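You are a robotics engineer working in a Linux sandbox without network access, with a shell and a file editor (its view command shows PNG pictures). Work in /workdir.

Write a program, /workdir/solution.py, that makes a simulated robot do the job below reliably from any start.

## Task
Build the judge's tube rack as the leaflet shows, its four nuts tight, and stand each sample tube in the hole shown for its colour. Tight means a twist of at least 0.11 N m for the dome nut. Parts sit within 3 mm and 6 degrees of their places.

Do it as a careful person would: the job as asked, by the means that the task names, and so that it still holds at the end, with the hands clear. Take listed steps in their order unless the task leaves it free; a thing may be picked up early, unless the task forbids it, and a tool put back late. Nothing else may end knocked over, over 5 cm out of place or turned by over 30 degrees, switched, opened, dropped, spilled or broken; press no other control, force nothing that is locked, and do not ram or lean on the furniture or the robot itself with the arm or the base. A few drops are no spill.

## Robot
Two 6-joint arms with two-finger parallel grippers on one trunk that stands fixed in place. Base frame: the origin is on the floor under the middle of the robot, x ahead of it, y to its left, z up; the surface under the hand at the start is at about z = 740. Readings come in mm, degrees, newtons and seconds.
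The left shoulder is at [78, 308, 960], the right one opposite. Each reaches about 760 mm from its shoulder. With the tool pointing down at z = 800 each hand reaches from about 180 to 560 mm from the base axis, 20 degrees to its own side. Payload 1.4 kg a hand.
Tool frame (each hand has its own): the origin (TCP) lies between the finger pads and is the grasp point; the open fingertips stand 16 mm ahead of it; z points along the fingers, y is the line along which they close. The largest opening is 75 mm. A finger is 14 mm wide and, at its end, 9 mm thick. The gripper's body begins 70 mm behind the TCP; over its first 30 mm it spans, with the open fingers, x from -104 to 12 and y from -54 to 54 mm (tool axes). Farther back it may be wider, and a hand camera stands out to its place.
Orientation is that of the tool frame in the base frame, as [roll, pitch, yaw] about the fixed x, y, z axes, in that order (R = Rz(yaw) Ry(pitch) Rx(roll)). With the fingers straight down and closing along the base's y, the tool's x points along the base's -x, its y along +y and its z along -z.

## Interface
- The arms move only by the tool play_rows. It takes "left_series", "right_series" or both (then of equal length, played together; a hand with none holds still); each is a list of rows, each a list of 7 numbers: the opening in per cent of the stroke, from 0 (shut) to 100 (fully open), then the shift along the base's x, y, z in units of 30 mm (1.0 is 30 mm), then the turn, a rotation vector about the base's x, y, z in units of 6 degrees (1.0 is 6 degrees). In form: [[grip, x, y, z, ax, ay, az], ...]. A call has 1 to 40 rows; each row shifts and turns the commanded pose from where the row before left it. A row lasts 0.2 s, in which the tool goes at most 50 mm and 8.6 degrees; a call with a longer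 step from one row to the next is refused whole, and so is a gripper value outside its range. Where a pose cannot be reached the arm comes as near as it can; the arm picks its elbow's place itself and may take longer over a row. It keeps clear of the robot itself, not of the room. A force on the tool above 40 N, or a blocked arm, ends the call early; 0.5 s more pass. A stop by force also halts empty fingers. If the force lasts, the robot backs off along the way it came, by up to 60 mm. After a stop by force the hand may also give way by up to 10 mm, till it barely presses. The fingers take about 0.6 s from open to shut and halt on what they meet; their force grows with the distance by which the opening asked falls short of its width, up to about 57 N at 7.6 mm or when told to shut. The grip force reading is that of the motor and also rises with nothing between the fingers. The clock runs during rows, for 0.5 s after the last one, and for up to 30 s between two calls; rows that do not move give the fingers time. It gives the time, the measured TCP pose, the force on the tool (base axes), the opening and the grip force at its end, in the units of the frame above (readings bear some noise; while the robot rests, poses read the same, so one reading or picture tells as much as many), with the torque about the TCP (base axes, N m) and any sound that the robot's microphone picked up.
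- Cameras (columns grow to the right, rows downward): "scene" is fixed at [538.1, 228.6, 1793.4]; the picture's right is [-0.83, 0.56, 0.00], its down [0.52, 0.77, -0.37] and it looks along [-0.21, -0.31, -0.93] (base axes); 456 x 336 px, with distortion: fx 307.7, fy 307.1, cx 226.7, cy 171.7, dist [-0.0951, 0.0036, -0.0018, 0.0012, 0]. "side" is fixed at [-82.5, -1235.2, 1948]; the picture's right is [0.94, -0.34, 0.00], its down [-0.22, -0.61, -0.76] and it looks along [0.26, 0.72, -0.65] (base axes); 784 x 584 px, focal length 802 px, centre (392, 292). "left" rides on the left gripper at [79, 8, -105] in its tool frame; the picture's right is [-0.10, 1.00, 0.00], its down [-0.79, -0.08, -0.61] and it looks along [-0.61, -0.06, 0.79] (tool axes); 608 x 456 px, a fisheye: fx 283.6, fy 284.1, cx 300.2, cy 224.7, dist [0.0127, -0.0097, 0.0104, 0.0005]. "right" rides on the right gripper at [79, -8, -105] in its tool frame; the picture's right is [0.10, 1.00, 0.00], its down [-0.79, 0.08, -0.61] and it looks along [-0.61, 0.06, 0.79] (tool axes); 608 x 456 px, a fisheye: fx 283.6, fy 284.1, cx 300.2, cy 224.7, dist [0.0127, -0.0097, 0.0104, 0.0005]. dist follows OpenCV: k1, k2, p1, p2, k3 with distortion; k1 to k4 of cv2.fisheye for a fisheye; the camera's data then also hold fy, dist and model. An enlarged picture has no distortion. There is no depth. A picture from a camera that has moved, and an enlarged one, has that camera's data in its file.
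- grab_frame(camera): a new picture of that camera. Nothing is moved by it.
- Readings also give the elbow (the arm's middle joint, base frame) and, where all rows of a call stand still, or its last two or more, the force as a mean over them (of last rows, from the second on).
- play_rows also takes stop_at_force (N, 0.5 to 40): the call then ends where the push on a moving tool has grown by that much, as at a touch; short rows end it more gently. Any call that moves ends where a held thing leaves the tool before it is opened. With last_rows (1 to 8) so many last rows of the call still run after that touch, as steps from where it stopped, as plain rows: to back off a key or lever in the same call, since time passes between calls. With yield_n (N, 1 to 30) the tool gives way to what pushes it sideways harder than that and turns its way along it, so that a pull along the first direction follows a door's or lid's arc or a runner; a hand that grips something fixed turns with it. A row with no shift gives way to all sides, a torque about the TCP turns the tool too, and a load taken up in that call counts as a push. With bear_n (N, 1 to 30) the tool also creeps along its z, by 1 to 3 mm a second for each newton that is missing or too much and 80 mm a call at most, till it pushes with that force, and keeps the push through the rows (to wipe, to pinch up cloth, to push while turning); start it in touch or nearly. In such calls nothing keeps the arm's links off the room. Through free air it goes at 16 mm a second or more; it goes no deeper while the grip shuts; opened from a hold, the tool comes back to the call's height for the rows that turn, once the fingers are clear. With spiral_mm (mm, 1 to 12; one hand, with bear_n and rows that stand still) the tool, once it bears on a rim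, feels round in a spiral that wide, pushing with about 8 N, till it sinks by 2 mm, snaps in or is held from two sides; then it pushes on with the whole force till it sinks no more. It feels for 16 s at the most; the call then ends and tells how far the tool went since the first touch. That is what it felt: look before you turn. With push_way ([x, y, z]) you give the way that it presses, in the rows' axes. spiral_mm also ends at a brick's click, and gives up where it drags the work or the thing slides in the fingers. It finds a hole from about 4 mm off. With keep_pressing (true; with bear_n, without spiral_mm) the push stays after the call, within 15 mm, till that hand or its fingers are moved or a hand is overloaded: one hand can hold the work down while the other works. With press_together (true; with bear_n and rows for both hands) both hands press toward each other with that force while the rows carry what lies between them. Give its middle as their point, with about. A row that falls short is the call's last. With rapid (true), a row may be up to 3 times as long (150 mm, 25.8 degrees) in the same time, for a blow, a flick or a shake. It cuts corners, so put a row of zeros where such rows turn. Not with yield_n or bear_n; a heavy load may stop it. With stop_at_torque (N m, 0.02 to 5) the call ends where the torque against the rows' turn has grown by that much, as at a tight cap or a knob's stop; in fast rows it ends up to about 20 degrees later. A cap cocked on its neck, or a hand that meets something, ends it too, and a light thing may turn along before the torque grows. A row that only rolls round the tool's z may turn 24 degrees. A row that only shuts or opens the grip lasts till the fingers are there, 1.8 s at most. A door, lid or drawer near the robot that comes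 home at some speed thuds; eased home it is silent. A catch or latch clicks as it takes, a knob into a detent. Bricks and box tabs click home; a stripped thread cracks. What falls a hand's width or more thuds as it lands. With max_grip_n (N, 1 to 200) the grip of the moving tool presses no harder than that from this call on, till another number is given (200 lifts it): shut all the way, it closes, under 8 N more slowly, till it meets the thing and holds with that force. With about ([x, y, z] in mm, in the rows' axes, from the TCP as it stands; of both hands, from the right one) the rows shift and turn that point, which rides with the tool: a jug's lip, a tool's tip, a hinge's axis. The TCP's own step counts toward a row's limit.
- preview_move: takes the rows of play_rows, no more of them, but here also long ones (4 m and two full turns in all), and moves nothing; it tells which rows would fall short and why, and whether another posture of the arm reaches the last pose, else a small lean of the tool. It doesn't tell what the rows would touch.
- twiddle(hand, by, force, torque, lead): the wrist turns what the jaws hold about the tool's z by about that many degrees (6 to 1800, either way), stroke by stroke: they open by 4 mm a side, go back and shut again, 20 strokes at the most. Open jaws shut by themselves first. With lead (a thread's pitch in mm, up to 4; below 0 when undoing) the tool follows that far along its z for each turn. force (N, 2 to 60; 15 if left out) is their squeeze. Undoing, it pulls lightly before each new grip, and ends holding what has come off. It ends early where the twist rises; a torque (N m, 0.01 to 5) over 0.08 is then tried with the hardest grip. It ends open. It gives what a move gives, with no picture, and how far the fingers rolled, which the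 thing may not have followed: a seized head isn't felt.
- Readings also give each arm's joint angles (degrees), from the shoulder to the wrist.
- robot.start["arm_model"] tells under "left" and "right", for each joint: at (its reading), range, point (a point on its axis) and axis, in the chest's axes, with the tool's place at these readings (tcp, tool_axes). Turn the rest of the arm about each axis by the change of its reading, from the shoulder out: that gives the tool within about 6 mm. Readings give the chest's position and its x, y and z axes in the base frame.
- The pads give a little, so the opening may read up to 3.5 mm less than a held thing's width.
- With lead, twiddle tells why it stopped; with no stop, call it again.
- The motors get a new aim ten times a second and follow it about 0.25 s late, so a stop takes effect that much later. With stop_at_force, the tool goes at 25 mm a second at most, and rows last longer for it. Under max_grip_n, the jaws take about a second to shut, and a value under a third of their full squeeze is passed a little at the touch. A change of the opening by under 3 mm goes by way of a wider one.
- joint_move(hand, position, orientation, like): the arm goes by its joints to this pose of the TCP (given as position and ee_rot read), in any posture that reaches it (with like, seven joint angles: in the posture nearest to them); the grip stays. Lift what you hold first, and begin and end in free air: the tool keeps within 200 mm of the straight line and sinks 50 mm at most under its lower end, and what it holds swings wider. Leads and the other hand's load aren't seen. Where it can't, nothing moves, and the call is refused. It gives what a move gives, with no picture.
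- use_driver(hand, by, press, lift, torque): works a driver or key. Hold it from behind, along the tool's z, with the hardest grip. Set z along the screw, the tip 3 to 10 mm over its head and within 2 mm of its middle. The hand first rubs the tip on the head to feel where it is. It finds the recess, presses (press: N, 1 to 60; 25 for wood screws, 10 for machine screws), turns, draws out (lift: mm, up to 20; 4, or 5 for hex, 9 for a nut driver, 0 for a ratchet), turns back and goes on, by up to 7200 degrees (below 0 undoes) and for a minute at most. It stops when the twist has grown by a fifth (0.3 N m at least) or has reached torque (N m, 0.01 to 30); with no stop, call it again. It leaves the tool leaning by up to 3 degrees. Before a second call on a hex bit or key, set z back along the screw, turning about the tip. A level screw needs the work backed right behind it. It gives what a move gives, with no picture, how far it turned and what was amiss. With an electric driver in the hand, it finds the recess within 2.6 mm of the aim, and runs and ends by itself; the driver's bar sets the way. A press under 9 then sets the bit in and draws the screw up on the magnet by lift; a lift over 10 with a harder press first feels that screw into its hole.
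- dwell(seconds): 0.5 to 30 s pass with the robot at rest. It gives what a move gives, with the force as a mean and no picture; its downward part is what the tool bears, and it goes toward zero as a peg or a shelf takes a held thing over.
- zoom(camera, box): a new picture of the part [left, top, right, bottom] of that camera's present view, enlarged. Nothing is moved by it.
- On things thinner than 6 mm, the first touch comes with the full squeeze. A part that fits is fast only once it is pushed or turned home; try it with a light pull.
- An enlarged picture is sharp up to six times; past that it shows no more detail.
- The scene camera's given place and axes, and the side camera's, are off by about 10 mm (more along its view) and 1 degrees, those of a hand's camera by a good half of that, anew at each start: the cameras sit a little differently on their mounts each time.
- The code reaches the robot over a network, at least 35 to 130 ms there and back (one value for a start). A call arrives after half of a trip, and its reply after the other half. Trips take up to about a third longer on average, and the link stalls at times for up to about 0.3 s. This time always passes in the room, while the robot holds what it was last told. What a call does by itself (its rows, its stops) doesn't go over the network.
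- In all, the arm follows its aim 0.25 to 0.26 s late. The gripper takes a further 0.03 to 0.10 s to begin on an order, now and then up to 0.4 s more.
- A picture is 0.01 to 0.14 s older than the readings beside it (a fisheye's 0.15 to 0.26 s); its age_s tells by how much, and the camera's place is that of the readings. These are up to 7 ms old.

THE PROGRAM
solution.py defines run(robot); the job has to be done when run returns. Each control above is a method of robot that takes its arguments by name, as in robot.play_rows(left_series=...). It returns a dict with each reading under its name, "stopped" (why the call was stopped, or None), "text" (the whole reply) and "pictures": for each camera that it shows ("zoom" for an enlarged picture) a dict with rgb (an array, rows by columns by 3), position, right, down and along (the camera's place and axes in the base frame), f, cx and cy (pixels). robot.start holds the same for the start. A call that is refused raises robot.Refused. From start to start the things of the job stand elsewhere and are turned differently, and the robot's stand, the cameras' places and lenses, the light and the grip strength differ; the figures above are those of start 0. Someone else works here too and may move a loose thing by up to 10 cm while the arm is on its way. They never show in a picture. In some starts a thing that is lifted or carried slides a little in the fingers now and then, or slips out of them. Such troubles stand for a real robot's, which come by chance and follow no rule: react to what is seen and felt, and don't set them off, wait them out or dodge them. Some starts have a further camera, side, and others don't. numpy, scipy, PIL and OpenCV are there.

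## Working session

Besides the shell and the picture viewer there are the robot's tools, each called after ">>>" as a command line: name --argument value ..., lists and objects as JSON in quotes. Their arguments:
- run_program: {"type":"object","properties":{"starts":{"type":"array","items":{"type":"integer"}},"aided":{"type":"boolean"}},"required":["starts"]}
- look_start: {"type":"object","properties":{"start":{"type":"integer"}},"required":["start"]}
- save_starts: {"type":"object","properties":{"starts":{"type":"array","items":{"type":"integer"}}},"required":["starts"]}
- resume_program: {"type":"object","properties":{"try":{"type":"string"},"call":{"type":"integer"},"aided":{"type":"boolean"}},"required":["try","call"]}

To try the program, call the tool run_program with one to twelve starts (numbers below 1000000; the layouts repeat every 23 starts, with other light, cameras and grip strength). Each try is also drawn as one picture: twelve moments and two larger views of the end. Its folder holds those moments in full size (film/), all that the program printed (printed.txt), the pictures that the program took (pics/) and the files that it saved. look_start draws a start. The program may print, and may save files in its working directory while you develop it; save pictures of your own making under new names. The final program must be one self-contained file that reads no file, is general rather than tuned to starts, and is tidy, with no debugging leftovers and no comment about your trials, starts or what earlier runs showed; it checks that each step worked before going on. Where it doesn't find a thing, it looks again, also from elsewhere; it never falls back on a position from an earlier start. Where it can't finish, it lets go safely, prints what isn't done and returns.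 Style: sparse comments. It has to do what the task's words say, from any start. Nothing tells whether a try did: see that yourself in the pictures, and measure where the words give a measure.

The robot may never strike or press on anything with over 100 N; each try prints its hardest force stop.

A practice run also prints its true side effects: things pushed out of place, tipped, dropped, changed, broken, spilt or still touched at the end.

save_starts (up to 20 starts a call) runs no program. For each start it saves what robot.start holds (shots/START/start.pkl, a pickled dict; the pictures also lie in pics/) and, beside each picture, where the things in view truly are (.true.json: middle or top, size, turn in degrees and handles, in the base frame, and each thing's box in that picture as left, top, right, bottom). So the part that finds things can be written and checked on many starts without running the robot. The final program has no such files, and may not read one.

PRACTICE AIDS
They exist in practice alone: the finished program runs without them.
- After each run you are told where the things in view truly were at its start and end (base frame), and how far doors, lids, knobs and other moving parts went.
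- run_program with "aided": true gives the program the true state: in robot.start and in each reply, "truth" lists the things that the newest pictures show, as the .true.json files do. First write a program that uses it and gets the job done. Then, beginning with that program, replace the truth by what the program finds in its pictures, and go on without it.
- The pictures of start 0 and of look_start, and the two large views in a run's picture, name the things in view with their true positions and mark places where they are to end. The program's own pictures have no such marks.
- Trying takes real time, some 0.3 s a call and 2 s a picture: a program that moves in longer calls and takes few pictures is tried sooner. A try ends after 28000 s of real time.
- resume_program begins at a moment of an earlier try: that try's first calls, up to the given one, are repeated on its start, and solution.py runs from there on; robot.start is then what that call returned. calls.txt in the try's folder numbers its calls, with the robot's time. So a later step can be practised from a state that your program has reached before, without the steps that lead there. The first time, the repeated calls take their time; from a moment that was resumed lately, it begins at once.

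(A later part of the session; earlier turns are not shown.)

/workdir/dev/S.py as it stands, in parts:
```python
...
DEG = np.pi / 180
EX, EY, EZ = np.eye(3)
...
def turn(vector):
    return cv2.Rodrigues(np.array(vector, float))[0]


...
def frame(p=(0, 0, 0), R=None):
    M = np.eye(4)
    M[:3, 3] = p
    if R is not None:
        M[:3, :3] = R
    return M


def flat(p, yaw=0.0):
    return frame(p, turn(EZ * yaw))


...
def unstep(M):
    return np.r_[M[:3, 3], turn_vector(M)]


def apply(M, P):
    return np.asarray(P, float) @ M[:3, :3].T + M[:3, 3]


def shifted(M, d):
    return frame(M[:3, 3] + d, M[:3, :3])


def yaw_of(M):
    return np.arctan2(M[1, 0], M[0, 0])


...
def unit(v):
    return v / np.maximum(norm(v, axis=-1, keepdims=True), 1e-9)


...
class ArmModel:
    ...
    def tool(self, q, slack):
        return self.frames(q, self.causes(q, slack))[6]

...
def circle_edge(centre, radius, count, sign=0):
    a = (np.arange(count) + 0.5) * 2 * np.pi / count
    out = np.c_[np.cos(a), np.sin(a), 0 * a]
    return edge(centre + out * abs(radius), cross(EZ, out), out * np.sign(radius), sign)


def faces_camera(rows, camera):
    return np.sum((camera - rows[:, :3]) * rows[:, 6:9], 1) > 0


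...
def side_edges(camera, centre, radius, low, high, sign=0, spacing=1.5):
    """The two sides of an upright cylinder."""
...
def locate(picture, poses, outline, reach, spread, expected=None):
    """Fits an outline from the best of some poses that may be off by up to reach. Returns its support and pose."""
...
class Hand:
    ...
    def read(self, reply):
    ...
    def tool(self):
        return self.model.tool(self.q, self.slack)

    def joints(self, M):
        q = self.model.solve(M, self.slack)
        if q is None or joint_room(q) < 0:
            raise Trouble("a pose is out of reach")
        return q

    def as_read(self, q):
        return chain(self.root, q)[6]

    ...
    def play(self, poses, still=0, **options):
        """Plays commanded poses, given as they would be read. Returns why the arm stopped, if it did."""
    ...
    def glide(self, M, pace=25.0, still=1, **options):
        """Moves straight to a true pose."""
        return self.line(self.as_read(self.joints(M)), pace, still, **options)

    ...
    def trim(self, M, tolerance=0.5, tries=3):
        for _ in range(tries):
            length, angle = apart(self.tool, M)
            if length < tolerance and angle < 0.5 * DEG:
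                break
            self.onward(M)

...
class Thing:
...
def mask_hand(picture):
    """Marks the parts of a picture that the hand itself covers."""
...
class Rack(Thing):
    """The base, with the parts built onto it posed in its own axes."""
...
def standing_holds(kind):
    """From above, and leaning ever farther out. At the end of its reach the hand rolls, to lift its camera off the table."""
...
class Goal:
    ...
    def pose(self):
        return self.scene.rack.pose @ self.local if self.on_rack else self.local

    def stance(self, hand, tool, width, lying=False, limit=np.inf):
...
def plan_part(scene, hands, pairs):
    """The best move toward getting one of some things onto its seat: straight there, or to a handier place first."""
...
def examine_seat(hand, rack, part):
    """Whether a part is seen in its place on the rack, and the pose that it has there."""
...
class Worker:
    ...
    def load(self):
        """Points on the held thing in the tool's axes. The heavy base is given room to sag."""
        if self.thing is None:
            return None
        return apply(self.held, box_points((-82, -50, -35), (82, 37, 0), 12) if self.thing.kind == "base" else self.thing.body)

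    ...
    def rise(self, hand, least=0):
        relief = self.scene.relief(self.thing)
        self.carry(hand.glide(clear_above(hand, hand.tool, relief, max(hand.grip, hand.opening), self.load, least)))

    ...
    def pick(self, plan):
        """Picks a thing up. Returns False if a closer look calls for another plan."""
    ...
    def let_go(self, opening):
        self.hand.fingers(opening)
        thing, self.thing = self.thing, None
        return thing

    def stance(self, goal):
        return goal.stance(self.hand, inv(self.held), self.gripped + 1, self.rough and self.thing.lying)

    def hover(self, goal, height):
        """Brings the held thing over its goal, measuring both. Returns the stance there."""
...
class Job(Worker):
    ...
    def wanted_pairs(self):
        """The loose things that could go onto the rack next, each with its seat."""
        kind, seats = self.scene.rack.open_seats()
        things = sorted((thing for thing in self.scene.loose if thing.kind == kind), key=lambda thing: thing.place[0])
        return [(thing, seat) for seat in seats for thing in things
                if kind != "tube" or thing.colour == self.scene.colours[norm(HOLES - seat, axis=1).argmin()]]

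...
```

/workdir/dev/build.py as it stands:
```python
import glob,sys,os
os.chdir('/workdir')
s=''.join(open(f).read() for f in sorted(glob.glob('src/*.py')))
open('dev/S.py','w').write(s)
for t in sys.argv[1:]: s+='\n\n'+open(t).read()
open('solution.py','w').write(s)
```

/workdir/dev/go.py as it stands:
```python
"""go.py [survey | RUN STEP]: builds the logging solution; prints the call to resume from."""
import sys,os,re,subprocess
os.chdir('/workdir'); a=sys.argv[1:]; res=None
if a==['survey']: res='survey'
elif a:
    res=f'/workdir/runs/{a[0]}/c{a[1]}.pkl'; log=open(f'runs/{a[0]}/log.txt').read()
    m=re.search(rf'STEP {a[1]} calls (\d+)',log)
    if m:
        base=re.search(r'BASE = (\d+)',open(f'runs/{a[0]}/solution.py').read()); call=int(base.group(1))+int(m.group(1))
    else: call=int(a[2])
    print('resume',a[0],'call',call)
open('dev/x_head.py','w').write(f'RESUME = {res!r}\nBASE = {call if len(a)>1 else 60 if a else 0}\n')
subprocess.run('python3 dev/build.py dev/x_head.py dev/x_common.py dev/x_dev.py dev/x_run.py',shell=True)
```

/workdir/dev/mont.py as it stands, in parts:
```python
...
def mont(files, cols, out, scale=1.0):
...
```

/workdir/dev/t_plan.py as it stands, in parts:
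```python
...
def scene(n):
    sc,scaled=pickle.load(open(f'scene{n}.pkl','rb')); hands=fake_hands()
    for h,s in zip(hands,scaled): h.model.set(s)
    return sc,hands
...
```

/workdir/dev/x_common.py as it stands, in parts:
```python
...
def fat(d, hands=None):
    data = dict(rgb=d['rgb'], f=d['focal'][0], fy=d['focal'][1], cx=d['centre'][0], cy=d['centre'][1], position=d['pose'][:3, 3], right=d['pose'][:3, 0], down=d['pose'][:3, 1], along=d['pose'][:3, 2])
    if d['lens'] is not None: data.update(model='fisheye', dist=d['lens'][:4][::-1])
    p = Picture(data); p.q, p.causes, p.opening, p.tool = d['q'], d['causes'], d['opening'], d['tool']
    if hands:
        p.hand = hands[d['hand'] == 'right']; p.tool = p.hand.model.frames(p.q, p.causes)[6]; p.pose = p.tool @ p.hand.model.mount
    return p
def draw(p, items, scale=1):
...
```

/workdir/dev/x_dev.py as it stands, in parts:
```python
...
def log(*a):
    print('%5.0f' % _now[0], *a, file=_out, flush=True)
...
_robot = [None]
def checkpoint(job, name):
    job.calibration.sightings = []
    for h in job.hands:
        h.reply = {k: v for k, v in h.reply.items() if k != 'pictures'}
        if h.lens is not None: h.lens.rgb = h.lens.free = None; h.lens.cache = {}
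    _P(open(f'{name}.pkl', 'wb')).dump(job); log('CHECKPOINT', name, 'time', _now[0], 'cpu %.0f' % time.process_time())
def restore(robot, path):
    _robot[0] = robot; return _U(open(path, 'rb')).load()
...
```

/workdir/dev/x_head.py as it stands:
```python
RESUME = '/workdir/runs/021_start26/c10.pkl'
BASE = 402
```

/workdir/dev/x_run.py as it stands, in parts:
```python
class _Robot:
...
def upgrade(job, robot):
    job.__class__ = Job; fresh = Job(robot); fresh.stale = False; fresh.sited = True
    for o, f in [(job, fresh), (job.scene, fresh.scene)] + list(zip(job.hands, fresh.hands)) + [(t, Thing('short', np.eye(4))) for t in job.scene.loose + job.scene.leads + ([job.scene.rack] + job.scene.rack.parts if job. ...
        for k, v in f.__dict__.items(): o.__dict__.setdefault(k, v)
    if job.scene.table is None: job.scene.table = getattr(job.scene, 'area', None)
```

```bash
cd /workdir && sed -n 1,111p runs/028_start26/log.txt | cut -c1-150; ls runs/028_start26; tail -22 runs/028_start26/log.txt | cut -c1-220
```

```text
  572 CHECKPOINT c1 time 571.8 cpu 2
  572 STEP 1 calls 0 parts 10
  572 PLAN nut   [431.  66. 740.] right lean 12  cost 0.5 -> rack [-63. -19.  60.] drop 0
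  577    l glide.line [ 422.4 -120.1  861.3] lag [-0.1  0.6 -1.3] F [-0. -1. -1.] Mz -0.03 op 21.2 
  583    l go.travel [268.7 471.6 992.4] lag [-1.3  1.6  2.5] F [2. 2. 0.] Mz -0.03 op 21.2 
  589    r go.travel [429.9  62.9 819.3] lag [ 0.1 -1.   0.7] F [ 7.  6. -2.] Mz 0.02 op 32.9 
  590    r move.pick [431.1  61.3 819.5] lag [ 0.  -1.4 -0.2] F [1. 1. 0.] Mz -0.01 op 32.9 
  590  fit001 examine.examine_part pic0 0.62 [ 0.1  0.4  0.  -0.  -0.  -0. ]
  590  fit002 examine.examine_part pic0 0.32 [ 1.8  1.4 -0.1  0.  -0.   0. ]
  590  fit003 examine.examine_part pic0 0.78 [0.8 0.7 0.1 0.  0.  2.8]
  592    r glide.line [432.2  62.5 819.3] lag [ 1.6 -0.9  0.7] F [-5. -4. -1.] Mz -0.04 op 32.9 
  593    r glide.line [432.9  62.8 782. ] lag [ 2.3 -0.6  1.3] F [-1. -1.  1.] Mz 0.01 op 32.9 
  594    r onward.line [429.5  62.3 778.7] lag [ 1.2 -1.6 -0.5] F [ 4.  3. -0.] Mz -0.01 op 32.9 
  595    r onward.line [430.5  63.4 781.2] lag [ 1.1 -1.5  0. ] F [ 5.  4. -1.] Mz -0.01 op 32.9 
  597    r onward.line [430.1  62.9 760.1] lag [ 0.5 -2.   1.4] F [-1. -0.  1.] Mz 0.01 op 32.9 
  598    r onward.line [431.2  64.1 758.7] lag [ 1.1 -1.3  1.5] F [-3. -2.  2.] Mz -0.01 op 32.9 
  600    r pick.fingers [430.6  63.7 758.2] lag [ 0.8 -1.4  1.5] F [3. 3. 1.] Mz -0.02 op 14.6 
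  602    r glide.line [431.1  62.5 777.2] lag [ 0.4 -1.2 -1. ] F [ 1.  2. -1.] Mz -0.05 op 14.6 
  606    r go.travel [ 472.4 -132.7  858.6] lag [ 2.2 -1.6 -0.8] F [ 4.  2. -0.] Mz -0.01 op 14.6 
  608    r glide.line [ 470.  -132.3  850.1] lag [-0.3 -1.2  0.7] F [ 2.  1. -1.] Mz 0.03 op 14.6 
  608    r onward.line [ 469.9 -130.2  849. ] lag [-0.5 -0.5  0.1] F [ 0.  0. -0.] Mz 0.03 op 14.6 
  609    r thread_on.hover [ 470.1 -130.8  849. ] lag [-0.5 -0.5  0.1] F [-1.  0. -0.] Mz 0.05 op 14.6 
  609  fit004 hover.examine_held pic1 0.62 [ 0.1  0.7 -0.2 -0.6  0.6 -1.7]
  609  fit005 hover.examine_slab pic2 0.91 [ 0.5  2.1  0.7 -0.3 -0.2  0.3]
  611    r onward.line [ 471.7 -133.6  842.4] lag [ 1.  -0.6  1.7] F [-3. -0. -1.] Mz -0.03 op 14.6 
  612    r onward.line [ 469.2 -134.5  838.5] lag [ 0.  -1.5 -0.6] F [ 3.  2. -1.] Mz -0.01 op 14.6 
  613    r onward.line [ 470.1 -133.   839.8] lag [ 0.  -1.  -1.7] F [-0.  0. -2.] Mz 0.00 op 14.6 
  615    r onward.line [ 470.7 -133.3  837.3] lag [ 0.6 -0.8  4.6] F [-2. -1.  8.] Mz 0.00 op 14.6 
  617    r glide.line [ 471.7 -133.9  846.9] lag [ 1.5 -0.4 -0.9] F [ 0.  1. -1.] Mz -0.03 op 14.6 
  619    r go.travel [ 471.6 -133.6  856.8] lag [ 1.4 -0.1 -1. ] F [-3.  0. -2.] Mz 0.02 op 14.6 
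  621    r glide.line [ 470.6 -133.7  848.1] lag [ 0.5 -0.2  0.4] F [-2. -0. -0.] Mz 0.01 op 14.6 
  622    r onward.line [ 470.4 -133.7  847.5] lag [ 0.7 -0.3  0.1] F [-0.  1.  0.] Mz 0.05 op 14.6 
  623    r thread_on.hover [ 470.4 -134.   847.1] lag [ 0.7 -0.3  0.1] F [1. 1. 1.] Mz -0.02 op 14.6 
  623  fit006 hover.examine_held pic3 0.66 [ 0.2 -0.2 -0.2 -1.   0.1  0.3]
  623  fit007 hover.examine_slab pic4 0.91 [ 0.5  1.1  0.7 -0.  -0.5  0. ]
  625    r onward.line [ 469.  -134.5  840.8] lag [-0.1 -0.5  0.2] F [-1. -1.  1.] Mz -0.01 op 14.6 
  626    r onward.line [ 470.2 -134.8  841.1] lag [ 0.2 -0.8  0.7] F [-3. -0.  0.] Mz -0.03 op 14.6 
  627    r onward.line [ 470.9 -134.4  840.6] lag [ 1.3 -0.8  0.6] F [-3. -1.  0.] Mz 0.00 op 14.6 
  628    r onward.line [ 470.6 -134.8  837.2] lag [ 2.1 -1.2  7.1] F [ 3.  1. 13.] Mz 0.01 op 14.6 
  630    r glide.line [ 470.1 -135.2  846.6] lag [ 0.2 -0.7 -1. ] F [ 0.  0. -1.] Mz 0.00 op 14.6 
  633    r go.travel [ 470.4 -134.7  857. ] lag [ 0.5 -0.2 -0.5] F [ 0.  0. -2.] Mz 0.02 op 14.6 
  634    r glide.line [ 470.5 -135.5  849.5] lag [ 0.6 -1.   1.9] F [-1.  1.  1.] Mz 0.04 op 14.6 
  635    r onward.line [ 469.2 -134.2  846.9] lag [ 0.  -0.8  1.2] F [-0. -1.  1.] Mz -0.05 op 14.6 
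  636    r thread_on.hover [ 469.8 -134.6  845.6] lag [ 0.3 -0.6 -0.1] F [ 7.  2. -1.] Mz 0.00 op 14.6 
  636  fit008 hover.examine_held pic5 0.76 [ 0.4  0.1 -0.3  1.2 -0.8  1.8]
  636  fit009 hover.examine_slab pic6 0.89 [-0.7 -1.1  0.8  0.1 -0.  -0.2]
  638    r onward.line [ 472.7 -132.6  843.3] lag [ 1.5 -0.9  1.6] F [-3. -1. -1.] Mz 0.03 op 14.6 
  639    r onward.line [ 470.3 -131.4  841.3] lag [ 0.4 -0.1  1.4] F [ 1.  0. -1.] Mz 0.00 op 14.6 
  640    r onward.line [ 471.4 -132.7  841. ] lag [ 0.2 -0.5  0.8] F [-2.  0. -0.] Mz 0.00 op 14.6 
  642    r onward.line [ 471.6 -132.4  837.5] lag [ 0.3 -0.7  6.8] F [ 0.  0. 12.] Mz 0.00 op 14.6 
  643    r glide.line [ 473.  -131.9  848.3] lag [ 1.4  0.3 -0.3] F [ 1.  1. -2.] Mz -0.01 op 14.6 
  646    r go.travel [ 470.4 -133.7  856.8] lag [ 0.7 -0.6 -1.7] F [ 1.  1. -1.] Mz -0.05 op 14.6 
  647    r glide.line [ 469.4 -133.4  849.8] lag [-0.4 -0.3  1.2] F [2. 1. 0.] Mz 0.00 op 14.6 
  648    r onward.line [ 470.2 -133.6  848.5] lag [ 0.1 -0.8  1.2] F [0. 0. 1.] Mz 0.01 op 14.6 
  649    r thread_on.hover [ 470.2 -133.6  848.4] lag [ 0.1 -0.8  1.1] F [0. 1. 0.] Mz -0.02 op 14.6 
  649  fit010 hover.examine_held pic7 0.64 [ 0.1  0.2 -0.1 -0.3  0.8 -2.6]
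  649  fit011 hover.examine_slab pic8 0.91 [-0.   1.5  0.9  0.  -0.4  0. ]
  651    r onward.line [ 468.7 -136.1  840.8] lag [ 0.7 -0.9  0.4] F [ 3.  0. -1.] Mz -0.02 op 14.6 
  652    r onward.line [ 468.8 -136.3  841.5] lag [ 1.3 -1.1  0.5] F [-1.  0. -1.] Mz -0.04 op 14.6 
  653    r onward.line [ 468.8 -136.2  841.5] lag [ 2.  -1.3  0.5] F [-2. -1. -0.] Mz -0.05 op 14.6 
  655    r onward.line [ 467.5 -134.7  837.1] lag [ 1.5 -0.1  6. ] F [ 2.  0. 11.] Mz 0.01 op 14.6 
  657    r glide.line [ 470.7 -136.6  847. ] lag [ 2.5 -0.6 -1.4] F [ 0.  0. -2.] Mz -0.02 op 14.6 
  660    r go.travel [ 472.3 -136.5  858.9] lag [ 1.5 -0.8  0.5] F [ 0. -1. -1.] Mz -0.02 op 14.6 
  661    r glide.line [ 472.3 -136.6  848.7] lag [ 1.4 -0.9  0.3] F [ 0. -1.  1.] Mz -0.01 op 14.6 
  662    r onward.line [ 471.2 -135.8  848. ] lag [ 1.8 -0.9 -0.1] F [-2. -1. -1.] Mz -0.02 op 14.6 
  663    r thread_on.hover [ 471.2 -136.   847.7] lag [ 1.8 -0.9 -0. ] F [-3. -1. -1.] Mz -0.02 op 14.6 
  663  fit012 hover.examine_held pic9 0.85 [ 0.2 -0.2 -0.2  0.1 -0.6  2.4]
  663  fit013 hover.examine_slab pic10 0.91 [ 1.5 -0.8  0.9 -0.4 -0.6  0.6]
  665    r onward.line [ 466.7 -134.   841.8] lag [ 0.6 -1.6  0.2] F [ 3.  1. -0.] Mz 0.02 op 14.6 
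  666    r onward.line [ 467.4 -133.4  842.9] lag [ 0.2 -1.6  1.5] F [-3. -1. -1.] Mz -0.03 op 14.6 
  667    r onward.line [ 467.9 -133.   841.5] lag [ 0.2 -1.4  1.4] F [-4. -1.  1.] Mz 0.00 op 14.6 
  669    r onward.line [ 468.4 -134.1  835.1] lag [ 0.8 -2.2  4.9] F [-0. -0.  2.] Mz -0.04 op 14.7 
  670    r let_go.fingers [ 469.  -133.5  834.1] lag [ 0.9 -1.9  3.4] F [-2. -1.  3.] Mz -0.02 op 22.6 
  672    r glide.line [ 470.1 -134.2  863.6] lag [ 1.1 -0.6 -0.5] F [-0. -1. -1.] Mz -0.02 op 22.6 
  673    r move.thread_on [ 469.3 -133.6  862.2] lag [ 1.1 -0.6 -0.5] F [-0. -0. -1.] Mz -0.01 op 22.6 
  673  fit014 thread_on.examine_seat pic11 0.82 [ 0.2 -0.4  3.6  1.   0.3 50.6]
  673 CHECKPOINT c2 time 672.6 cpu 12
  673 STEP 2 calls 78 parts 11
  677    r go.travel [ 470.8 -131.3  860.4] lag [ 0.3  0.7 -0. ] F [3. 1. 0.] Mz -0.03 op 24.2 
  678    r advance.screw_down [ 471.3 -132.   861.3] lag [ 0.3  0.7 -0. ] F [2. 0. 0.] Mz -0.03 op 24.2 
  678  fit015 screw_down.examine_slab pic12 0.79 [ 0.2  0.8  0.1  0.2 -0.3  0.1]
  678  fit016 screw_down.examine_seat pic13 0.78 [ 0.8  0.1  4.6  1.4  1.2 50.1]
  680    r glide.line [ 469.8 -132.7  854.3] lag [-0.1 -0.8  2.5] F [-1. -1.  0.] Mz 0.02 op 24.2 
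  682    r glide.line [ 470.5 -133.8  835.2] lag [ 0.5 -1.8  2.4] F [ 0. -0.  1.] Mz -0.02 op 24.2 
  683    r screw_down.fingers [ 471.2 -133.4  835.5] lag [ 0.7 -1.7  2.3] F [-1.  1.  1.] Mz 0.02 op 14.4 
  690    r screw_down.arc [ 470.6 -133.   834.3] lag [ 0.7 -1.   4. ] F [ 2. -0.  7.] Mz 0.00 op 14.4 
  691    r screw_down.fingers [ 469.4 -131.8  832.4] lag [ 0.4 -1.1  3. ] F [-1. -0.  2.] Mz 0.07 op 23.5 
  695    r screw_down.arc [ 469.8 -132.1  831.1] lag [-0.  -0.2 -1.5] F [3. 1. 0.] Mz -0.01 op 23.5 
  697    r screw_down.fingers [ 470.4 -133.7  831.9] lag [-0.  -0.4 -0.8] F [4. 1. 0.] Mz -0.01 op 14.6 
  703    r screw_down.arc [ 470.8 -133.3  831.5] lag [ 0.9 -1.3  1.8] F [4. 1. 2.] Mz 0.03 op 14.6 
  704    r screw_down.fingers [ 470.2 -131.6  830.2] lag [ 1.  -1.   0.4] F [-2. -0. -1.] Mz 0.02 op 23.6 
  709    r screw_down.arc [ 470.8 -132.   831.6] lag [ 1.  -0.1 -0.6] F [-6. -3. -0.] Mz 0.00 op 23.6 
  710    r screw_down.fingers [ 471.3 -132.2  832.6] lag [1.  1.1 0.4] F [-5. -2.  0.] Mz 0.01 op 14.5 
  716    r screw_down.arc [ 470.6 -133.4  832.1] lag [ 0.7 -1.4  2.6] F [3. 1. 4.] Mz 0.04 op 14.5 
  717    r screw_down.fingers [ 469.6 -131.7  831. ] lag [ 0.4 -1.2  1.5] F [1. 0. 1.] Mz 0.01 op 23.5 
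  721    r screw_down.arc [ 471.1 -133.1  830.6] lag [ 1.2 -1.2 -1.3] F [ 5.  2. -1.] Mz -0.03 op 23.5 
  723    r screw_down.fingers [ 470.9 -133.6  832.5] lag [ 0.5 -0.3  0.5] F [6. 4. 2.] Mz 0.00 op 14.5 
  728    r screw_down.arc [ 470.9 -133.1  832.3] lag [ 1.  -1.1  3.2] F [3. 1. 3.] Mz -0.01 op 14.5 
  729    r screw_down.fingers [ 469.6 -131.3  829.8] lag [ 0.4 -0.7  0.7] F [ 3.  1. -0.] Mz 0.01 op 23.5 
  733    r screw_down.arc [ 471.7 -132.4  831.7] lag [ 1.9 -0.5  0. ] F [-7. -3. -1.] Mz -0.03 op 23.5 
  735    r screw_down.fingers [ 471.3 -132.8  832.1] lag [1.  0.5 0.4] F [-3. -2.  0.] Mz 0.02 op 14.4 
  740    r screw_down.arc [ 471.1 -133.6  831.7] lag [ 1.2 -1.6  2.8] F [2. 0. 4.] Mz 0.04 op 14.4 
  741    r screw_down.fingers [ 470.2 -132.5  830.2] lag [ 0.9 -1.9  1.3] F [-1.  0.  0.] Mz 0.00 op 23.5 
  745    r screw_down.arc [ 471.4 -132.   831.4] lag [ 1.6 -0.2 -0.1] F [ 8.  3. -1.] Mz -0.08 op 23.5 
  747    r screw_down.fingers [ 472.  -132.5  831.6] lag [1.6 0.8 0.1] F [-2. -1.  0.] Mz 0.01 op 14.7 
  752    r screw_down.arc [ 471.3 -133.7  831.5] lag [ 1.4 -1.7  2.9] F [ 7. -0.  2.] Mz 0.02 op 14.7 
  754    r screw_down.fingers [ 470.4 -132.1  829.7] lag [ 1.1 -1.5  1. ] F [1. 0. 0.] Mz 0.06 op 23.7 
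  758    r screw_down.arc [ 473.4 -133.2  831.5] lag [ 3.5 -1.3  0.3] F [-1. -0. -0.] Mz -0.03 op 23.7 
  760    r screw_down.fingers [ 472.4 -133.8  831.3] lag [ 2.  -0.5  0.2] F [-4. -2. -0.] Mz -0.01 op 14.8 
  765    r screw_down.arc [ 471.4 -133.8  831. ] lag [ 1.5 -1.8  2.7] F [ 3. -0.  4.] Mz 0.04 op 14.8 
  766    r screw_down.fingers [ 470.6 -132.2  829.2] lag [ 1.3 -1.6  0.9] F [2. 0. 2.] Mz -0.01 op 23.4 
c1.pkl
c10.pkl
c11.pkl
c12.pkl
c2.pkl
c3.pkl
c4.pkl
c5.pkl
c6.pkl
c7.pkl
c8.pkl
c9.pkl
calls.txt
film
film.png
fits
log.txt
pics
printed.txt
shots
solution.py
 1302    l survey.swing [269.3 468.8 991.3] lag [-0.7 -1.2  1.3] F [2. 0. 1.] Mz 0.03 op 74.9 
 1303    r survey.swing [ 270.4 -471.5  988.7] lag [ 0.3 -1.6 -1.4] F [0. 1. 0.] Mz 0.03 op 74.9 
 1306    l look_round.swing [341.6 118.3 963.7] lag [-0.3  0.3  1.7] F [-2.  0. -1.] Mz 0.03 op 74.9 
 1309    l look_round.swing [270.3 137.5 975. ] lag [-1.7 -0.5  3. ] F [ 2. -1.  2.] Mz 0.04 op 74.9 
 1312    l look_round.swing [248.5 -72.4 938.6] lag [-3.5 -0.3  1.7] F [-1.  3. -2.] Mz -0.02 op 74.9 
 1312 TROUBLE Trouble a pose is out of reach @ work>advance>survey>look_round>joints
 1312 CHECKPOINT c11 time 1312.0 cpu 63
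 1312 STEP 11 calls 418 parts 12
 1317    l survey.swing [268.5 472.6 991.3] lag [-1.4  2.7  1.3] F [2. 2. 1.] Mz 0.00 op 74.9 
 1318    r survey.swing [ 270.4 -471.5  988.7] lag [ 0.3 -1.6 -1.4] F [-0. -0.  0.] Mz 0.01 op 74.9 
 1321    l look_round.swing [340.  121.5 964.6] lag [-1.8  3.5  2.6] F [-2.  0. -2.] Mz -0.01 op 74.9 
 1324    l look_round.swing [270.5 138.  972.8] lag [-1.5  0.   0.8] F [ 2. -2.  1.] Mz 0.03 op 74.9 
 1327    l look_round.swing [250.4 -70.6 939.6] lag [-1.5  1.4  2.6] F [-0.  1.  1.] Mz -0.04 op 74.9 
 1327 TROUBLE Trouble a pose is out of reach @ work>advance>survey>look_round>joints
 1327 CHECKPOINT c12 time 1327.3 cpu 64
 1327 STEP 12 calls 426 parts 12
 1332    l survey.swing [268.9 470.  991.7] lag [-1.1  0.   1.7] F [ 1.  0. -1.] Mz 0.05 op 74.9 
 1333    r survey.swing [ 270.5 -471.5  988.7] lag [ 0.4 -1.6 -1.4] F [ 0.  0. -0.] Mz 0.01 op 74.9 
 1337    l look_round.swing [340.7 119.9 965.4] lag [-1.2  1.9  3.4] F [-2.  1.  1.] Mz -0.02 op 74.9 
 1340    l look_round.swing [269.5 139.  972.5] lag [-2.4  1.   0.6] F [ 1. -1.  1.] Mz -0.05 op 74.9 
 1343    l look_round.swing [249.9 -72.  938.7] lag [-2.  -0.   1.7] F [-0.  4. -1.] Mz -0.07 op 74.9 
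 1343 END calls 434 cpu 64
```

```bash
cd /workdir && cat > dev/x_o.py <<'EOF'
def run(robot):
    robot = _robot[0] = _Robot(robot)
    job = restore(robot, RESUME); upgrade(job, robot); scene = job.scene
    plan = plan_part(scene, job.hands, job.wanted_pairs())
    job.pick(plan); hand, goal = job.hand, plan.goal
    # rounding of rows
    for size in (0.004, -0.004, 0.0149, -0.0051):
        before = hand.reading[:3, 3].copy()
        r = robot.play_rows(**{hand.name + '_series': [[0, size, 0, 0, 0, 0, 0]] * 38 + [[0] * 7] * 2}); hand.read(r)
        log('ROUND', size, size * 38 * 30, hand.reading[:3, 3] - before)
    hand.aim = hand.reading
    entry = 8
    for k, offset in enumerate(((0, 0), (2.5, 0), (0, -2.5), (-2.5, 0), (0, 2.5), (0, 0))):
        if k in (0, 3, 5): stance = job.hover(goal, entry + 10)
        seat = stance.pose @ frame((*offset, 0)) @ inv(job.held)
        over = shifted(seat, EZ * (entry + 3))
        hand.glide(over); hand.trim(over, 0.6, 2)
        way = unit(hand.as_read(hand.joints(shifted(over, -10 * EZ)))[:3, 3] - hand.as_read(hand.joints(over))[:3, 3])
        hand.play([], 2, bear_n=6, spiral_mm=4, push_way=[float(v) for v in way])
        log('SPIRAL', offset, 'foot', (hand.tool @ job.held)[:3, 3] - stance.pose[:3, 3], hand.reply['text'][:900].replace('\n', ' | ') if k < 1 else [l for l in hand.reply['text'].split('\n') if not l.startswith(('left', 'right', 'chest', 'time'))])
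        hand.play([], 2); log('   rest', (hand.tool @ job.held)[:3, 3] - stance.pose[:3, 3])
        if k < 5: hand.glide(shifted(seat, EZ * (entry + 10)))
    part = Thing('nut', goal.local); job.let_go(stance.opening); scene.rack.parts.append(part); job.rise(hand, 30); hand.play([], 1)
    log('SEAT', examine_seat(hand, scene.rack, part)[0]); checkpoint(job, 'c2'); log('STEP 2 calls', robot.n)
EOF
python3 dev/go.py 021_start26 10 402 && python3 dev/build.py dev/x_head.py dev/x_common.py dev/x_dev.py dev/x_run.py dev/x_o.py; cat runs/025_start26/printed.txt | tail -30 | cut -c1-160
```

```text
resume 021_start26 call 402
```

>>> resume_program --try "021_start26" --call 402

```text
start 26: the program ran to its end; ended at 785 s after 80 calls; force stops 0; side effects: none; picture: runs/029_start26/film.png
truly, at the start (base frame, mm): rack base middle [395.0, -150.0, 779.0], turned 174.0 degrees; short spacer middle [373.0, 41.0, 747.0], turned -143.0 degrees; long spacer middle [338.0, 191.0, 759.0], turned -147.0 degrees; short spacer middle [588.0, 199.0, 747.0], turned -108.0 degrees; long spacer middle [608.0, 32.0, 759.0], turned -111.0 degrees; short spacer middle [316.0, -4.0, 747.0], turned -180.0 degrees; long spacer middle [699.0, 92.0, 759.0], turned 1.0 degrees; short spacer middle [317.0, 108.0, 747.0], turned -4.0 degrees; long spacer middle [677.0, 47.0, 759.0], turned 31.0 degrees; holed acrylic plate middle [526.0, -65.0, 756.0], turned -92.0 degrees; holed acrylic plate middle [616.0, -68.0, 756.0], turned -92.0 degrees; blue-capped sample tube middle [429.0, -319.0, 802.0], turned -107.0 degrees; blue-capped sample tube middle [368.0, -347.0, 802.0], turned -107.0 degrees; green-capped sample tube middle [395.0, -262.0, 802.0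], turned -107.0 degrees; green-capped sample tube middle [416.0, -362.0, 802.0], turned -107.0 degrees; yellow-capped sample tube middle [442.0, -276.0, 802.0], turned -107.0 degrees
truly, at the end (base frame, mm): rack base middle [394.0, -151.0, 779.0], turned 172.0 degrees; short spacer middle [333.0, -131.0, 758.0], turned 170.0 degrees; long spacer middle [458.0, -147.0, 788.0], turned -141.0 degrees; short spacer middle [328.0, -169.0, 758.0], turned 166.0 degrees; long spacer middle [453.0, -185.0, 788.0], turned -138.0 degrees; long spacer middle [328.0, -168.0, 788.0], turned -55.0 degrees; short spacer middle [458.0, -148.0, 758.0], turned -88.0 degrees; long spacer middle [333.0, -131.0, 788.0], turned 10.0 degrees; holed acrylic plate middle [394.0, -159.0, 767.0], turned 172.0 degrees; holed acrylic plate middle [393.0, -158.0, 809.0], turned 172.0 degrees; blue-capped sample tube middle [429.0, -319.0, 802.0], turned -107.0 degrees; blue-capped sample tube middle [368.0, -347.0, 802.0], turned -107.0 degrees; green-capped sample tube middle [395.0, -262.0, 802.0], turned -107.0 degrees; green-capped sample tube middle [416.0, -362.0, 802.0], turned -107.0 degrees; yellow-capped sample tube middle [442.0, -276.0, 802.0], turned -107.0 degrees; red-capped sample tube middle [381.0, -304.0, 802.0], turned -107.0 degrees
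```

```bash
cd /workdir; grep -E "ROUND|SPIRAL|rest|SEAT|STEP|fit" runs/029_start26/log.txt | cut -c1-1200
```

```text
  589  fit001 examine.examine_part pic0 0.61 [-0.5 -0.3 -0.1 -0.   0.  -0. ]
  589  fit002 examine.examine_part pic0 0.30 [-0.3 -0.1 -0.1  0.   0.  -0. ]
  589  fit003 examine.examine_part pic0 0.77 [-0.2  0.5 -0.   0.   0.   3.1]
  611 ROUND 0.004 4.56 [4.2 0.6 0.7]
  619 ROUND -0.004 -4.56 [-3.  -0.4 -0.2]
  628 ROUND 0.0149 16.986 [14.2  0.2  0. ]
  637 ROUND -0.0051 -5.814000000000001 [-6.2 -1.  -1.1]
  643  fit004 hover.examine_held pic1 0.58 [-1.4  0.9 -1.3  0.1  0.2 -0.8]
  643  fit005 hover.examine_slab pic2 0.91 [ 0.1  2.9  0.8 -0.3 -0.2  0. ]
  663 SPIRAL (0, 0) foot [0.33 1.39 9.94] time: 663.3 | left_position: [279.2, 467.7, 994.0] | left_ee_rot: [-179.4, 1.0, -150.8] | left_contact_force: [0.2, 0.6, -0.3] | left_mean force: [0.09, 0.06, -0.12] | left_moment: [0.01, -0.02, 0.0] | left_opening: 21.2 | left_grip_force: 0.0 | left_joint angles: [-36.7, 9.6, 0.0, 90.8, 78.7, 89.3, -7.4] | left_elbow: [108.9, 338.5, 1219.9] | right_position: [461.3, -150.4, 835.1] | right_ee_rot: [179.3, 9.9, -159.1] | right_contact_force: [2.4, 0.2, 7.4] | right_mean force: [0.2, -0.14, 7.84] | right_moment: [0.05, -0.09, 0.11] | right_opening: 14.4 | right_grip_force: 21.4 | right_joint angles: [20.2, 40.5, 0.0, 82.1, 47.5, 89.2, -0.7] | right_elbow: [242.7, -232.6, 1159.7] | right joints allow a turn about the tool's z of: [120.0, -120.0] | the right tool went since the first touch: [0.1, 0.5, 0.1] | chest position: [-0.0, 0.0, 959.9] | chest axes: [[1.0, 0.0, 0.0001], [0.0, 1.0, 0.0], [-0.0001, 0.0, 1.0]]
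  664    rest [0.33 1.28 9.84]
  673 SPIRAL (2.5, 0) foot [12.47  5.13  1.6 ] ['the right tool went since the first touch: [5.2, 1.8, -7.9]', 'stopped in row 2 (right hand): it sank and bears again, or is held from two sides; the commanded pose is now the measured one']
  674    rest [12.47  5.14  1.5 ]
  696 SPIRAL (0, -2.5) foot [-0.36 -2.91  9.1 ] ['the right tool went since the first touch: [-0.5, 0.3, 0.0]']
  697    rest [-0.46 -2.9   9.  ]
  705  fit006 hover.examine_held pic3 0.68 [-0.1 -0.4 -0.1  0.3  1.7  0.8]
  705  fit007 hover.examine_slab pic4 0.89 [ 0.3  0.2 -0.3  0.3 -0.1  0.2]
  726 SPIRAL (-2.5, 0) foot [-5.98 -1.58  9.55] ['the right tool went since the first touch: [-0.7, 0.4, -0.4]']
  727    rest [-5.98 -1.58  9.55]
  750 SPIRAL (0, 2.5) foot [-2.46 -3.84  5.62] ['the right tool went since the first touch: [3.1, -0.7, -4.9]']
  750    rest [-2.47 -3.83  5.51]
  759  fit008 hover.examine_held pic5 0.56 [ 0.9 -0.2 -0.2  0.   2.1 -1.2]
  759  fit009 hover.examine_slab pic6 0.89 [ 1.1  0.4 -0.5 -1.1 -0.4 -1. ]
  781 SPIRAL (0, 0) foot [-1.83 -2.58  2.7 ] ['the right tool went since the first touch: [0.0, 0.0, -2.6]']
  782    rest [-2.04 -2.38  2.8 ]
  785  fit010 run.examine_seat pic7 0.62 [ 0.1 -1.4  3.5  1.1 -1.9 28.1]
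  785 SEAT True
  785 STEP 2 calls 80
```

```bash
cd /workdir/dev && cat mont.py && python3 -c "
import cv2
from mont import mont
ims=[cv2.imread(f'../runs/029_start26/fits/{n:03d}.jpg')[:,:,::-1] for n in (4,5,8)]+[cv2.imread(f'../runs/028_start26/fits/{n:03d}.jpg')[:,:,::-1] for n in (12,)]
print([i.shape for i in ims])
mont(ims,2,'v.png',0.9)"
```

```text
import sys, cv2, numpy as np
def mont(files, cols, out, scale=1.0):
    ims=[cv2.imread(f) if isinstance(f,str) else f for f in files]
    ims=[i for i in ims if i is not None]
    if scale!=1: ims=[cv2.resize(i,None,fx=scale,fy=scale,interpolation=cv2.INTER_CUBIC if scale>1 else cv2.INTER_AREA) for i in ims]
    h=max(i.shape[0] for i in ims); w=max(i.shape[1] for i in ims)
    rows=(len(ims)+cols-1)//cols
    M=np.zeros((rows*h,cols*w,3),np.uint8)
    for k,i in enumerate(ims):
        r,c=divmod(k,cols); M[r*h:r*h+i.shape[0],c*w:c*w+i.shape[1]]=i
    cv2.imwrite(out,M)
if __name__=='__main__':
    mont(sys.argv[4:],int(sys.argv[2]),sys.argv[1],float(sys.argv[3]))
[(608, 608, 3), (456, 608, 3), (608, 608, 3), (608, 608, 3)]
```

View /workdir/dev/v.png

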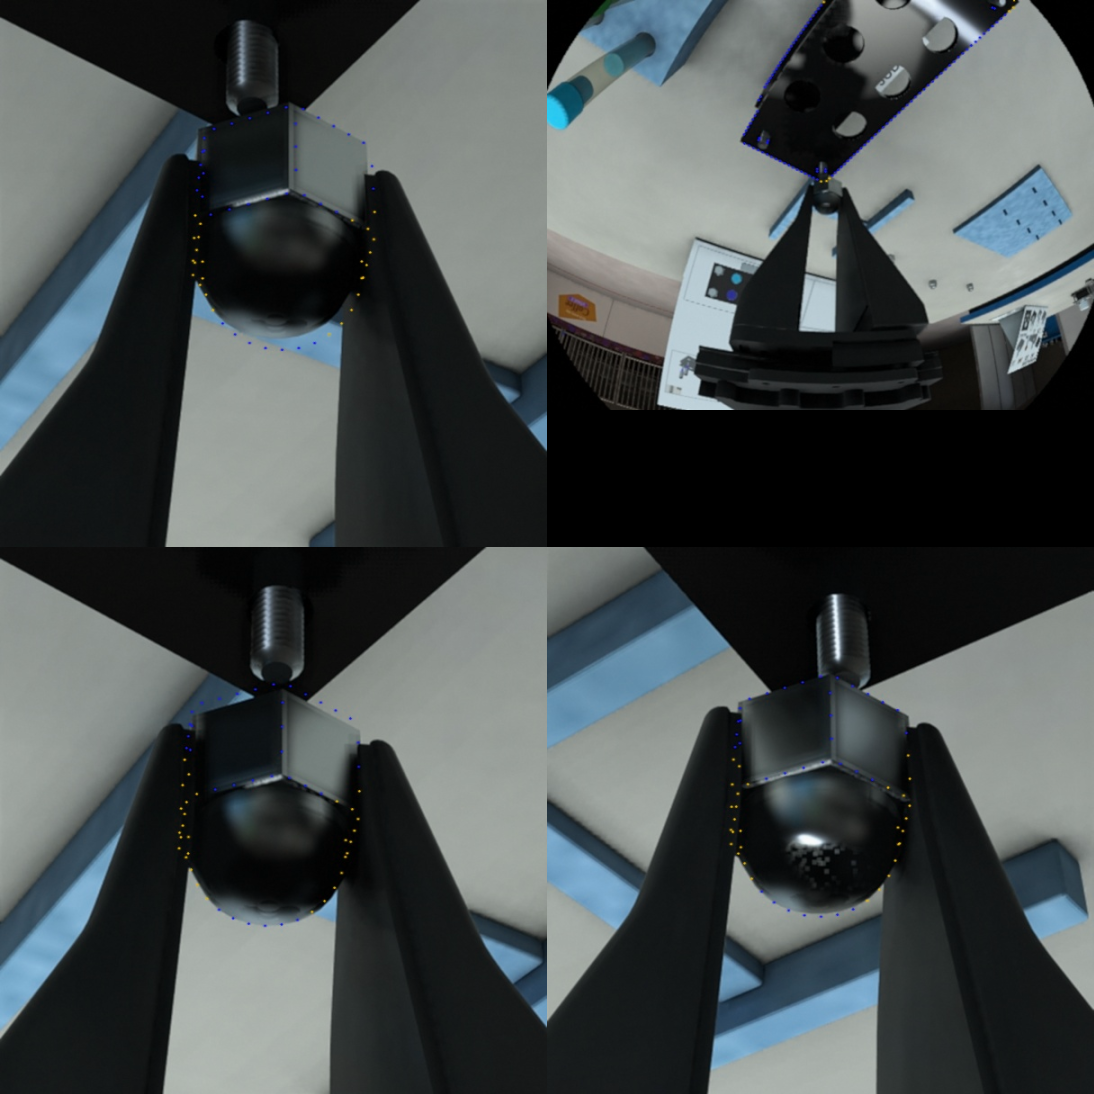

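```bash
cd /workdir/dev && cat > t_rod.py <<'EOF'
import sys; sys.path.insert(0,'.')
exec(open('S.py').read()); exec(open('x_common.py').read())
from mont import mont
def shot(run,n):
    d=pickle.load(open(f'../runs/{run}/shots/{n}.pkl','rb')); d['rgb']=cv2.imdecode(d['rgb'],1); return fat(d)
def tip_outline(camera):
    top = circle_edge(np.zeros(3), 1.25, 12, 0)
    rim = circle_edge(-1.25*EZ, 2.45, 16, 0)
    return np.vstack([side_edges(camera, np.zeros(3), 2.45, -7, -1.5, 0, 0.8), top, rim[~faces_camera(rim,camera)]])
rack=Rack(flat((400,-150,751),174*DEG))
import io
class U(pickle.Unpickler):
    def persistent_load(s,k): return None if k=='robot' else globals()[k[6:]]
sys.modules['solution']=sys.modules[__name__]
job=U(open('../runs/028_start26/c1.pkl','rb')).load(); rack=job.scene.rack; p0=rack.pose.copy()
ims=[]
for run,n in [('028_start26',k) for k in (1,3,5,7,9)]+[('029_start26',k) for k in (1,3,5)]:
    z,f=shot(run,n),mask_hand(shot(run,n+1))
    pose=p0
    for _ in range(2): sc,pose=locate(f,[flat((*pose[:2,3],751),yaw_of(pose))],rack.outline,3,(9,9,2,.6,.6,3))
    tip=pose@frame((-63,-19,68)); s,t=locate(z,[tip],tip_outline,2,(1,1,1,.1,.1,.1),tip)
    print(run,n,'%.2f %.2f'%(sc,s),tip[:3,3],'cam shift',z.pose[:3,:3].T@(t-tip)[:3,3], 'tip in tool',apply(inv(z.tool),t[:3,3]))
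    im=draw(z,[(t,tip_outline),(tip,lambda c:circle_edge(np.zeros(3),.3,6))]); ims.append(im[:304,150:454])
mont(ims,4,'v.png',1.2)
EOF
python3 t_rod.py
```

```text
028_start26 1 0.90 0.77 [ 471.52 -131.67  819.53] cam shift [ 1.1   1.18 -0.1 ] tip in tool [ 4.68 -0.3  28.14]
028_start26 3 0.90 0.63 [ 471.37 -132.45  819.07] cam shift [0.97 0.8  0.16] tip in tool [ 3.88  1.46 27.38]
028_start26 5 0.85 0.51 [ 471.69 -131.41  819.65] cam shift [ 0.91 -0.32 -0.02] tip in tool [ 2.81  2.11 26.26]
028_start26 7 0.90 0.71 [ 471.96 -133.02  819.48] cam shift [ 0.86  1.17 -0.51] tip in tool [ 3.47  0.54 27.58]
028_start26 9 0.90 0.64 [ 470.58 -132.02  819.39] cam shift [ 0.52  0.04 -0.41] tip in tool [ 3.8   3.03 27.87]
029_start26 1 0.89 0.80 [ 471.91 -133.02  819.67] cam shift [ 1.    0.78 -0.25] tip in tool [ 4.15 -1.86 28.56]
029_start26 3 0.88 0.57 [ 471.28 -132.48  818.81] cam shift [ 0.77  0.12 -0.36] tip in tool [ 5.47  1.19 26.47]
029_start26 5 0.89 0.79 [ 469.59 -135.37  819.16] cam shift [ 0.1   1.04 -0.18] tip in tool [ 6.17  0.86 25.81]
```

View /workdir/dev/v.png

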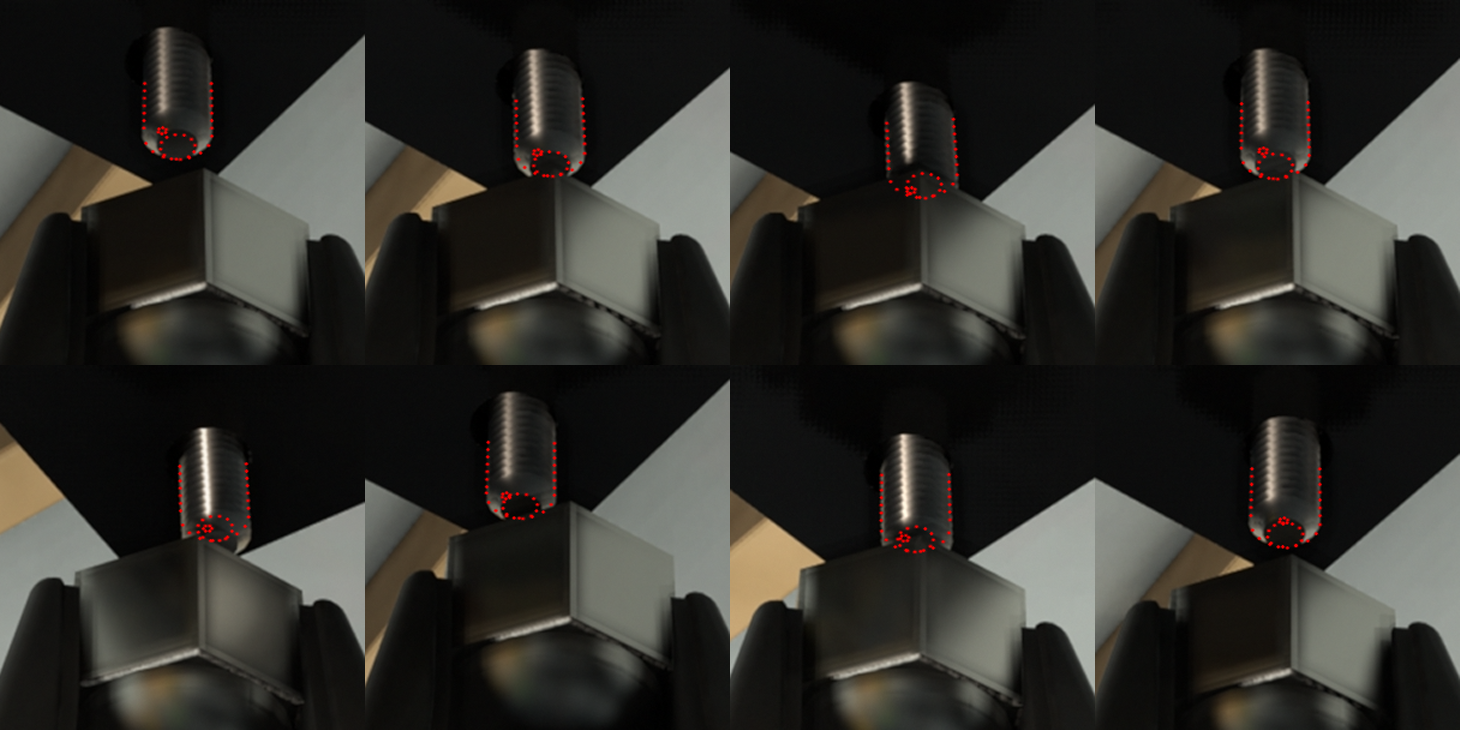

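```bash
cd /workdir/dev && cat > t_lib.py <<'EOF'
import sys; sys.path.insert(0,'/workdir/dev')
exec(open('/workdir/dev/S.py').read()); exec(open('/workdir/dev/x_common.py').read())
from mont import mont
def shot(run,n):
    d=pickle.load(open(f'/workdir/runs/{run}/shots/{n}.pkl','rb')); d['rgb']=cv2.imdecode(d['rgb'],1); return fat(d)
class U(pickle.Unpickler):
    def persistent_load(s,k): return None if k=='robot' else globals()[k[6:]]
def job_at(run,k): return U(open(f'/workdir/runs/{run}/c{k}.pkl','rb')).load()
def show(ims,cols,scale=1): mont(ims,cols,'/workdir/dev/v.png',scale)
EOF
cat > t_rod.py <<'EOF'
exec(open('t_lib.py').read())
hold=standing_holds('nut')[1]; ims=[]
for run,n in [('028_start26',k) for k in (1,3,9)]+[('029_start26',k) for k in (1,3,5)]:
    z=mask_hand(shot(run,n)); nominal=z.tool@inv(hold.tool); res=[]
    view=unit(nominal[:3,3]-z.pose[:3,3])
    for tilt in (-6,-3,0,3,6):
      for d in (-3,0,3):
        p=shifted(nominal@frame((0,0,8),turn(EY*tilt*DEG))@frame((0,0,-8)),view*d)
        s,q=locate(z,[p],nut_outline,2,(2,2,2,1.5,3,8),p); s,q=locate(z,[q],nut_outline,.3,(2,2,2,1.5,3,8),q); res.append((s,tilt,d,q))
    res.sort(key=lambda r:-r[0])
    for s,t,d,q in res[:3]: print(run,n,'%.2f'%s,t,d,unstep(inv(nominal)@q)/(1,1,1,DEG,DEG,DEG))
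    ims.append(draw(z,[(res[0][3],nut_outline)])[80:450,120:490])
show(ims,3,1.2)
EOF
python3 t_rod.py
```

```text
028_start26 1 0.85 -3 -3 [ 1.52  0.83 -1.76 -0.1   0.18  0.7 ]
028_start26 1 0.85 -6 0 [ 1.64  0.86 -1.89 -0.06  0.25  0.75]
028_start26 1 0.85 -3 0 [ 1.65  0.86 -1.89 -0.04  0.24  0.75]
028_start26 3 0.77 3 3 [ 1.6   0.84 -1.85 -0.38  0.4   0.49]
028_start26 3 0.77 6 3 [ 1.56  0.9  -2.18  0.54  3.62  0.02]
028_start26 3 0.73 6 0 [ 1.07  0.63 -1.5  -1.61  1.98 -2.18]
028_start26 9 0.89 -6 -3 [ 1.04  0.84 -1.08  1.22 -0.76  0.4 ]
028_start26 9 0.88 0 3 [ 1.86  0.93 -2.38  0.41  3.54  0.2 ]
028_start26 9 0.88 3 3 [ 1.84  0.92 -2.37  0.41  3.55  0.18]
029_start26 1 0.75 0 3 [ 0.69  0.63 -3.61 -0.09  2.12 -0.14]
029_start26 1 0.75 0 0 [ 0.65  0.63 -3.57 -0.09  2.09 -0.1 ]
029_start26 1 0.75 -3 3 [ 0.71  0.64 -3.62 -0.07  2.1  -0.12]
029_start26 3 0.78 -3 0 [ 0.37  0.6  -3.23  0.85  3.41 -0.97]
029_start26 3 0.76 0 3 [ 1.31  0.94 -4.1   1.5   3.39  0.11]
029_start26 3 0.76 -3 3 [ 1.32  0.94 -4.1   1.48  3.39  0.11]
029_start26 5 0.79 -3 0 [ 2.68  0.95 -3.29  0.67  1.47  0.39]
029_start26 5 0.79 3 0 [ 2.18  0.76 -2.8   0.26  1.36 -0.1 ]
029_start26 5 0.79 0 0 [ 2.71  0.96 -3.33  0.68  1.5   0.4 ]
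```

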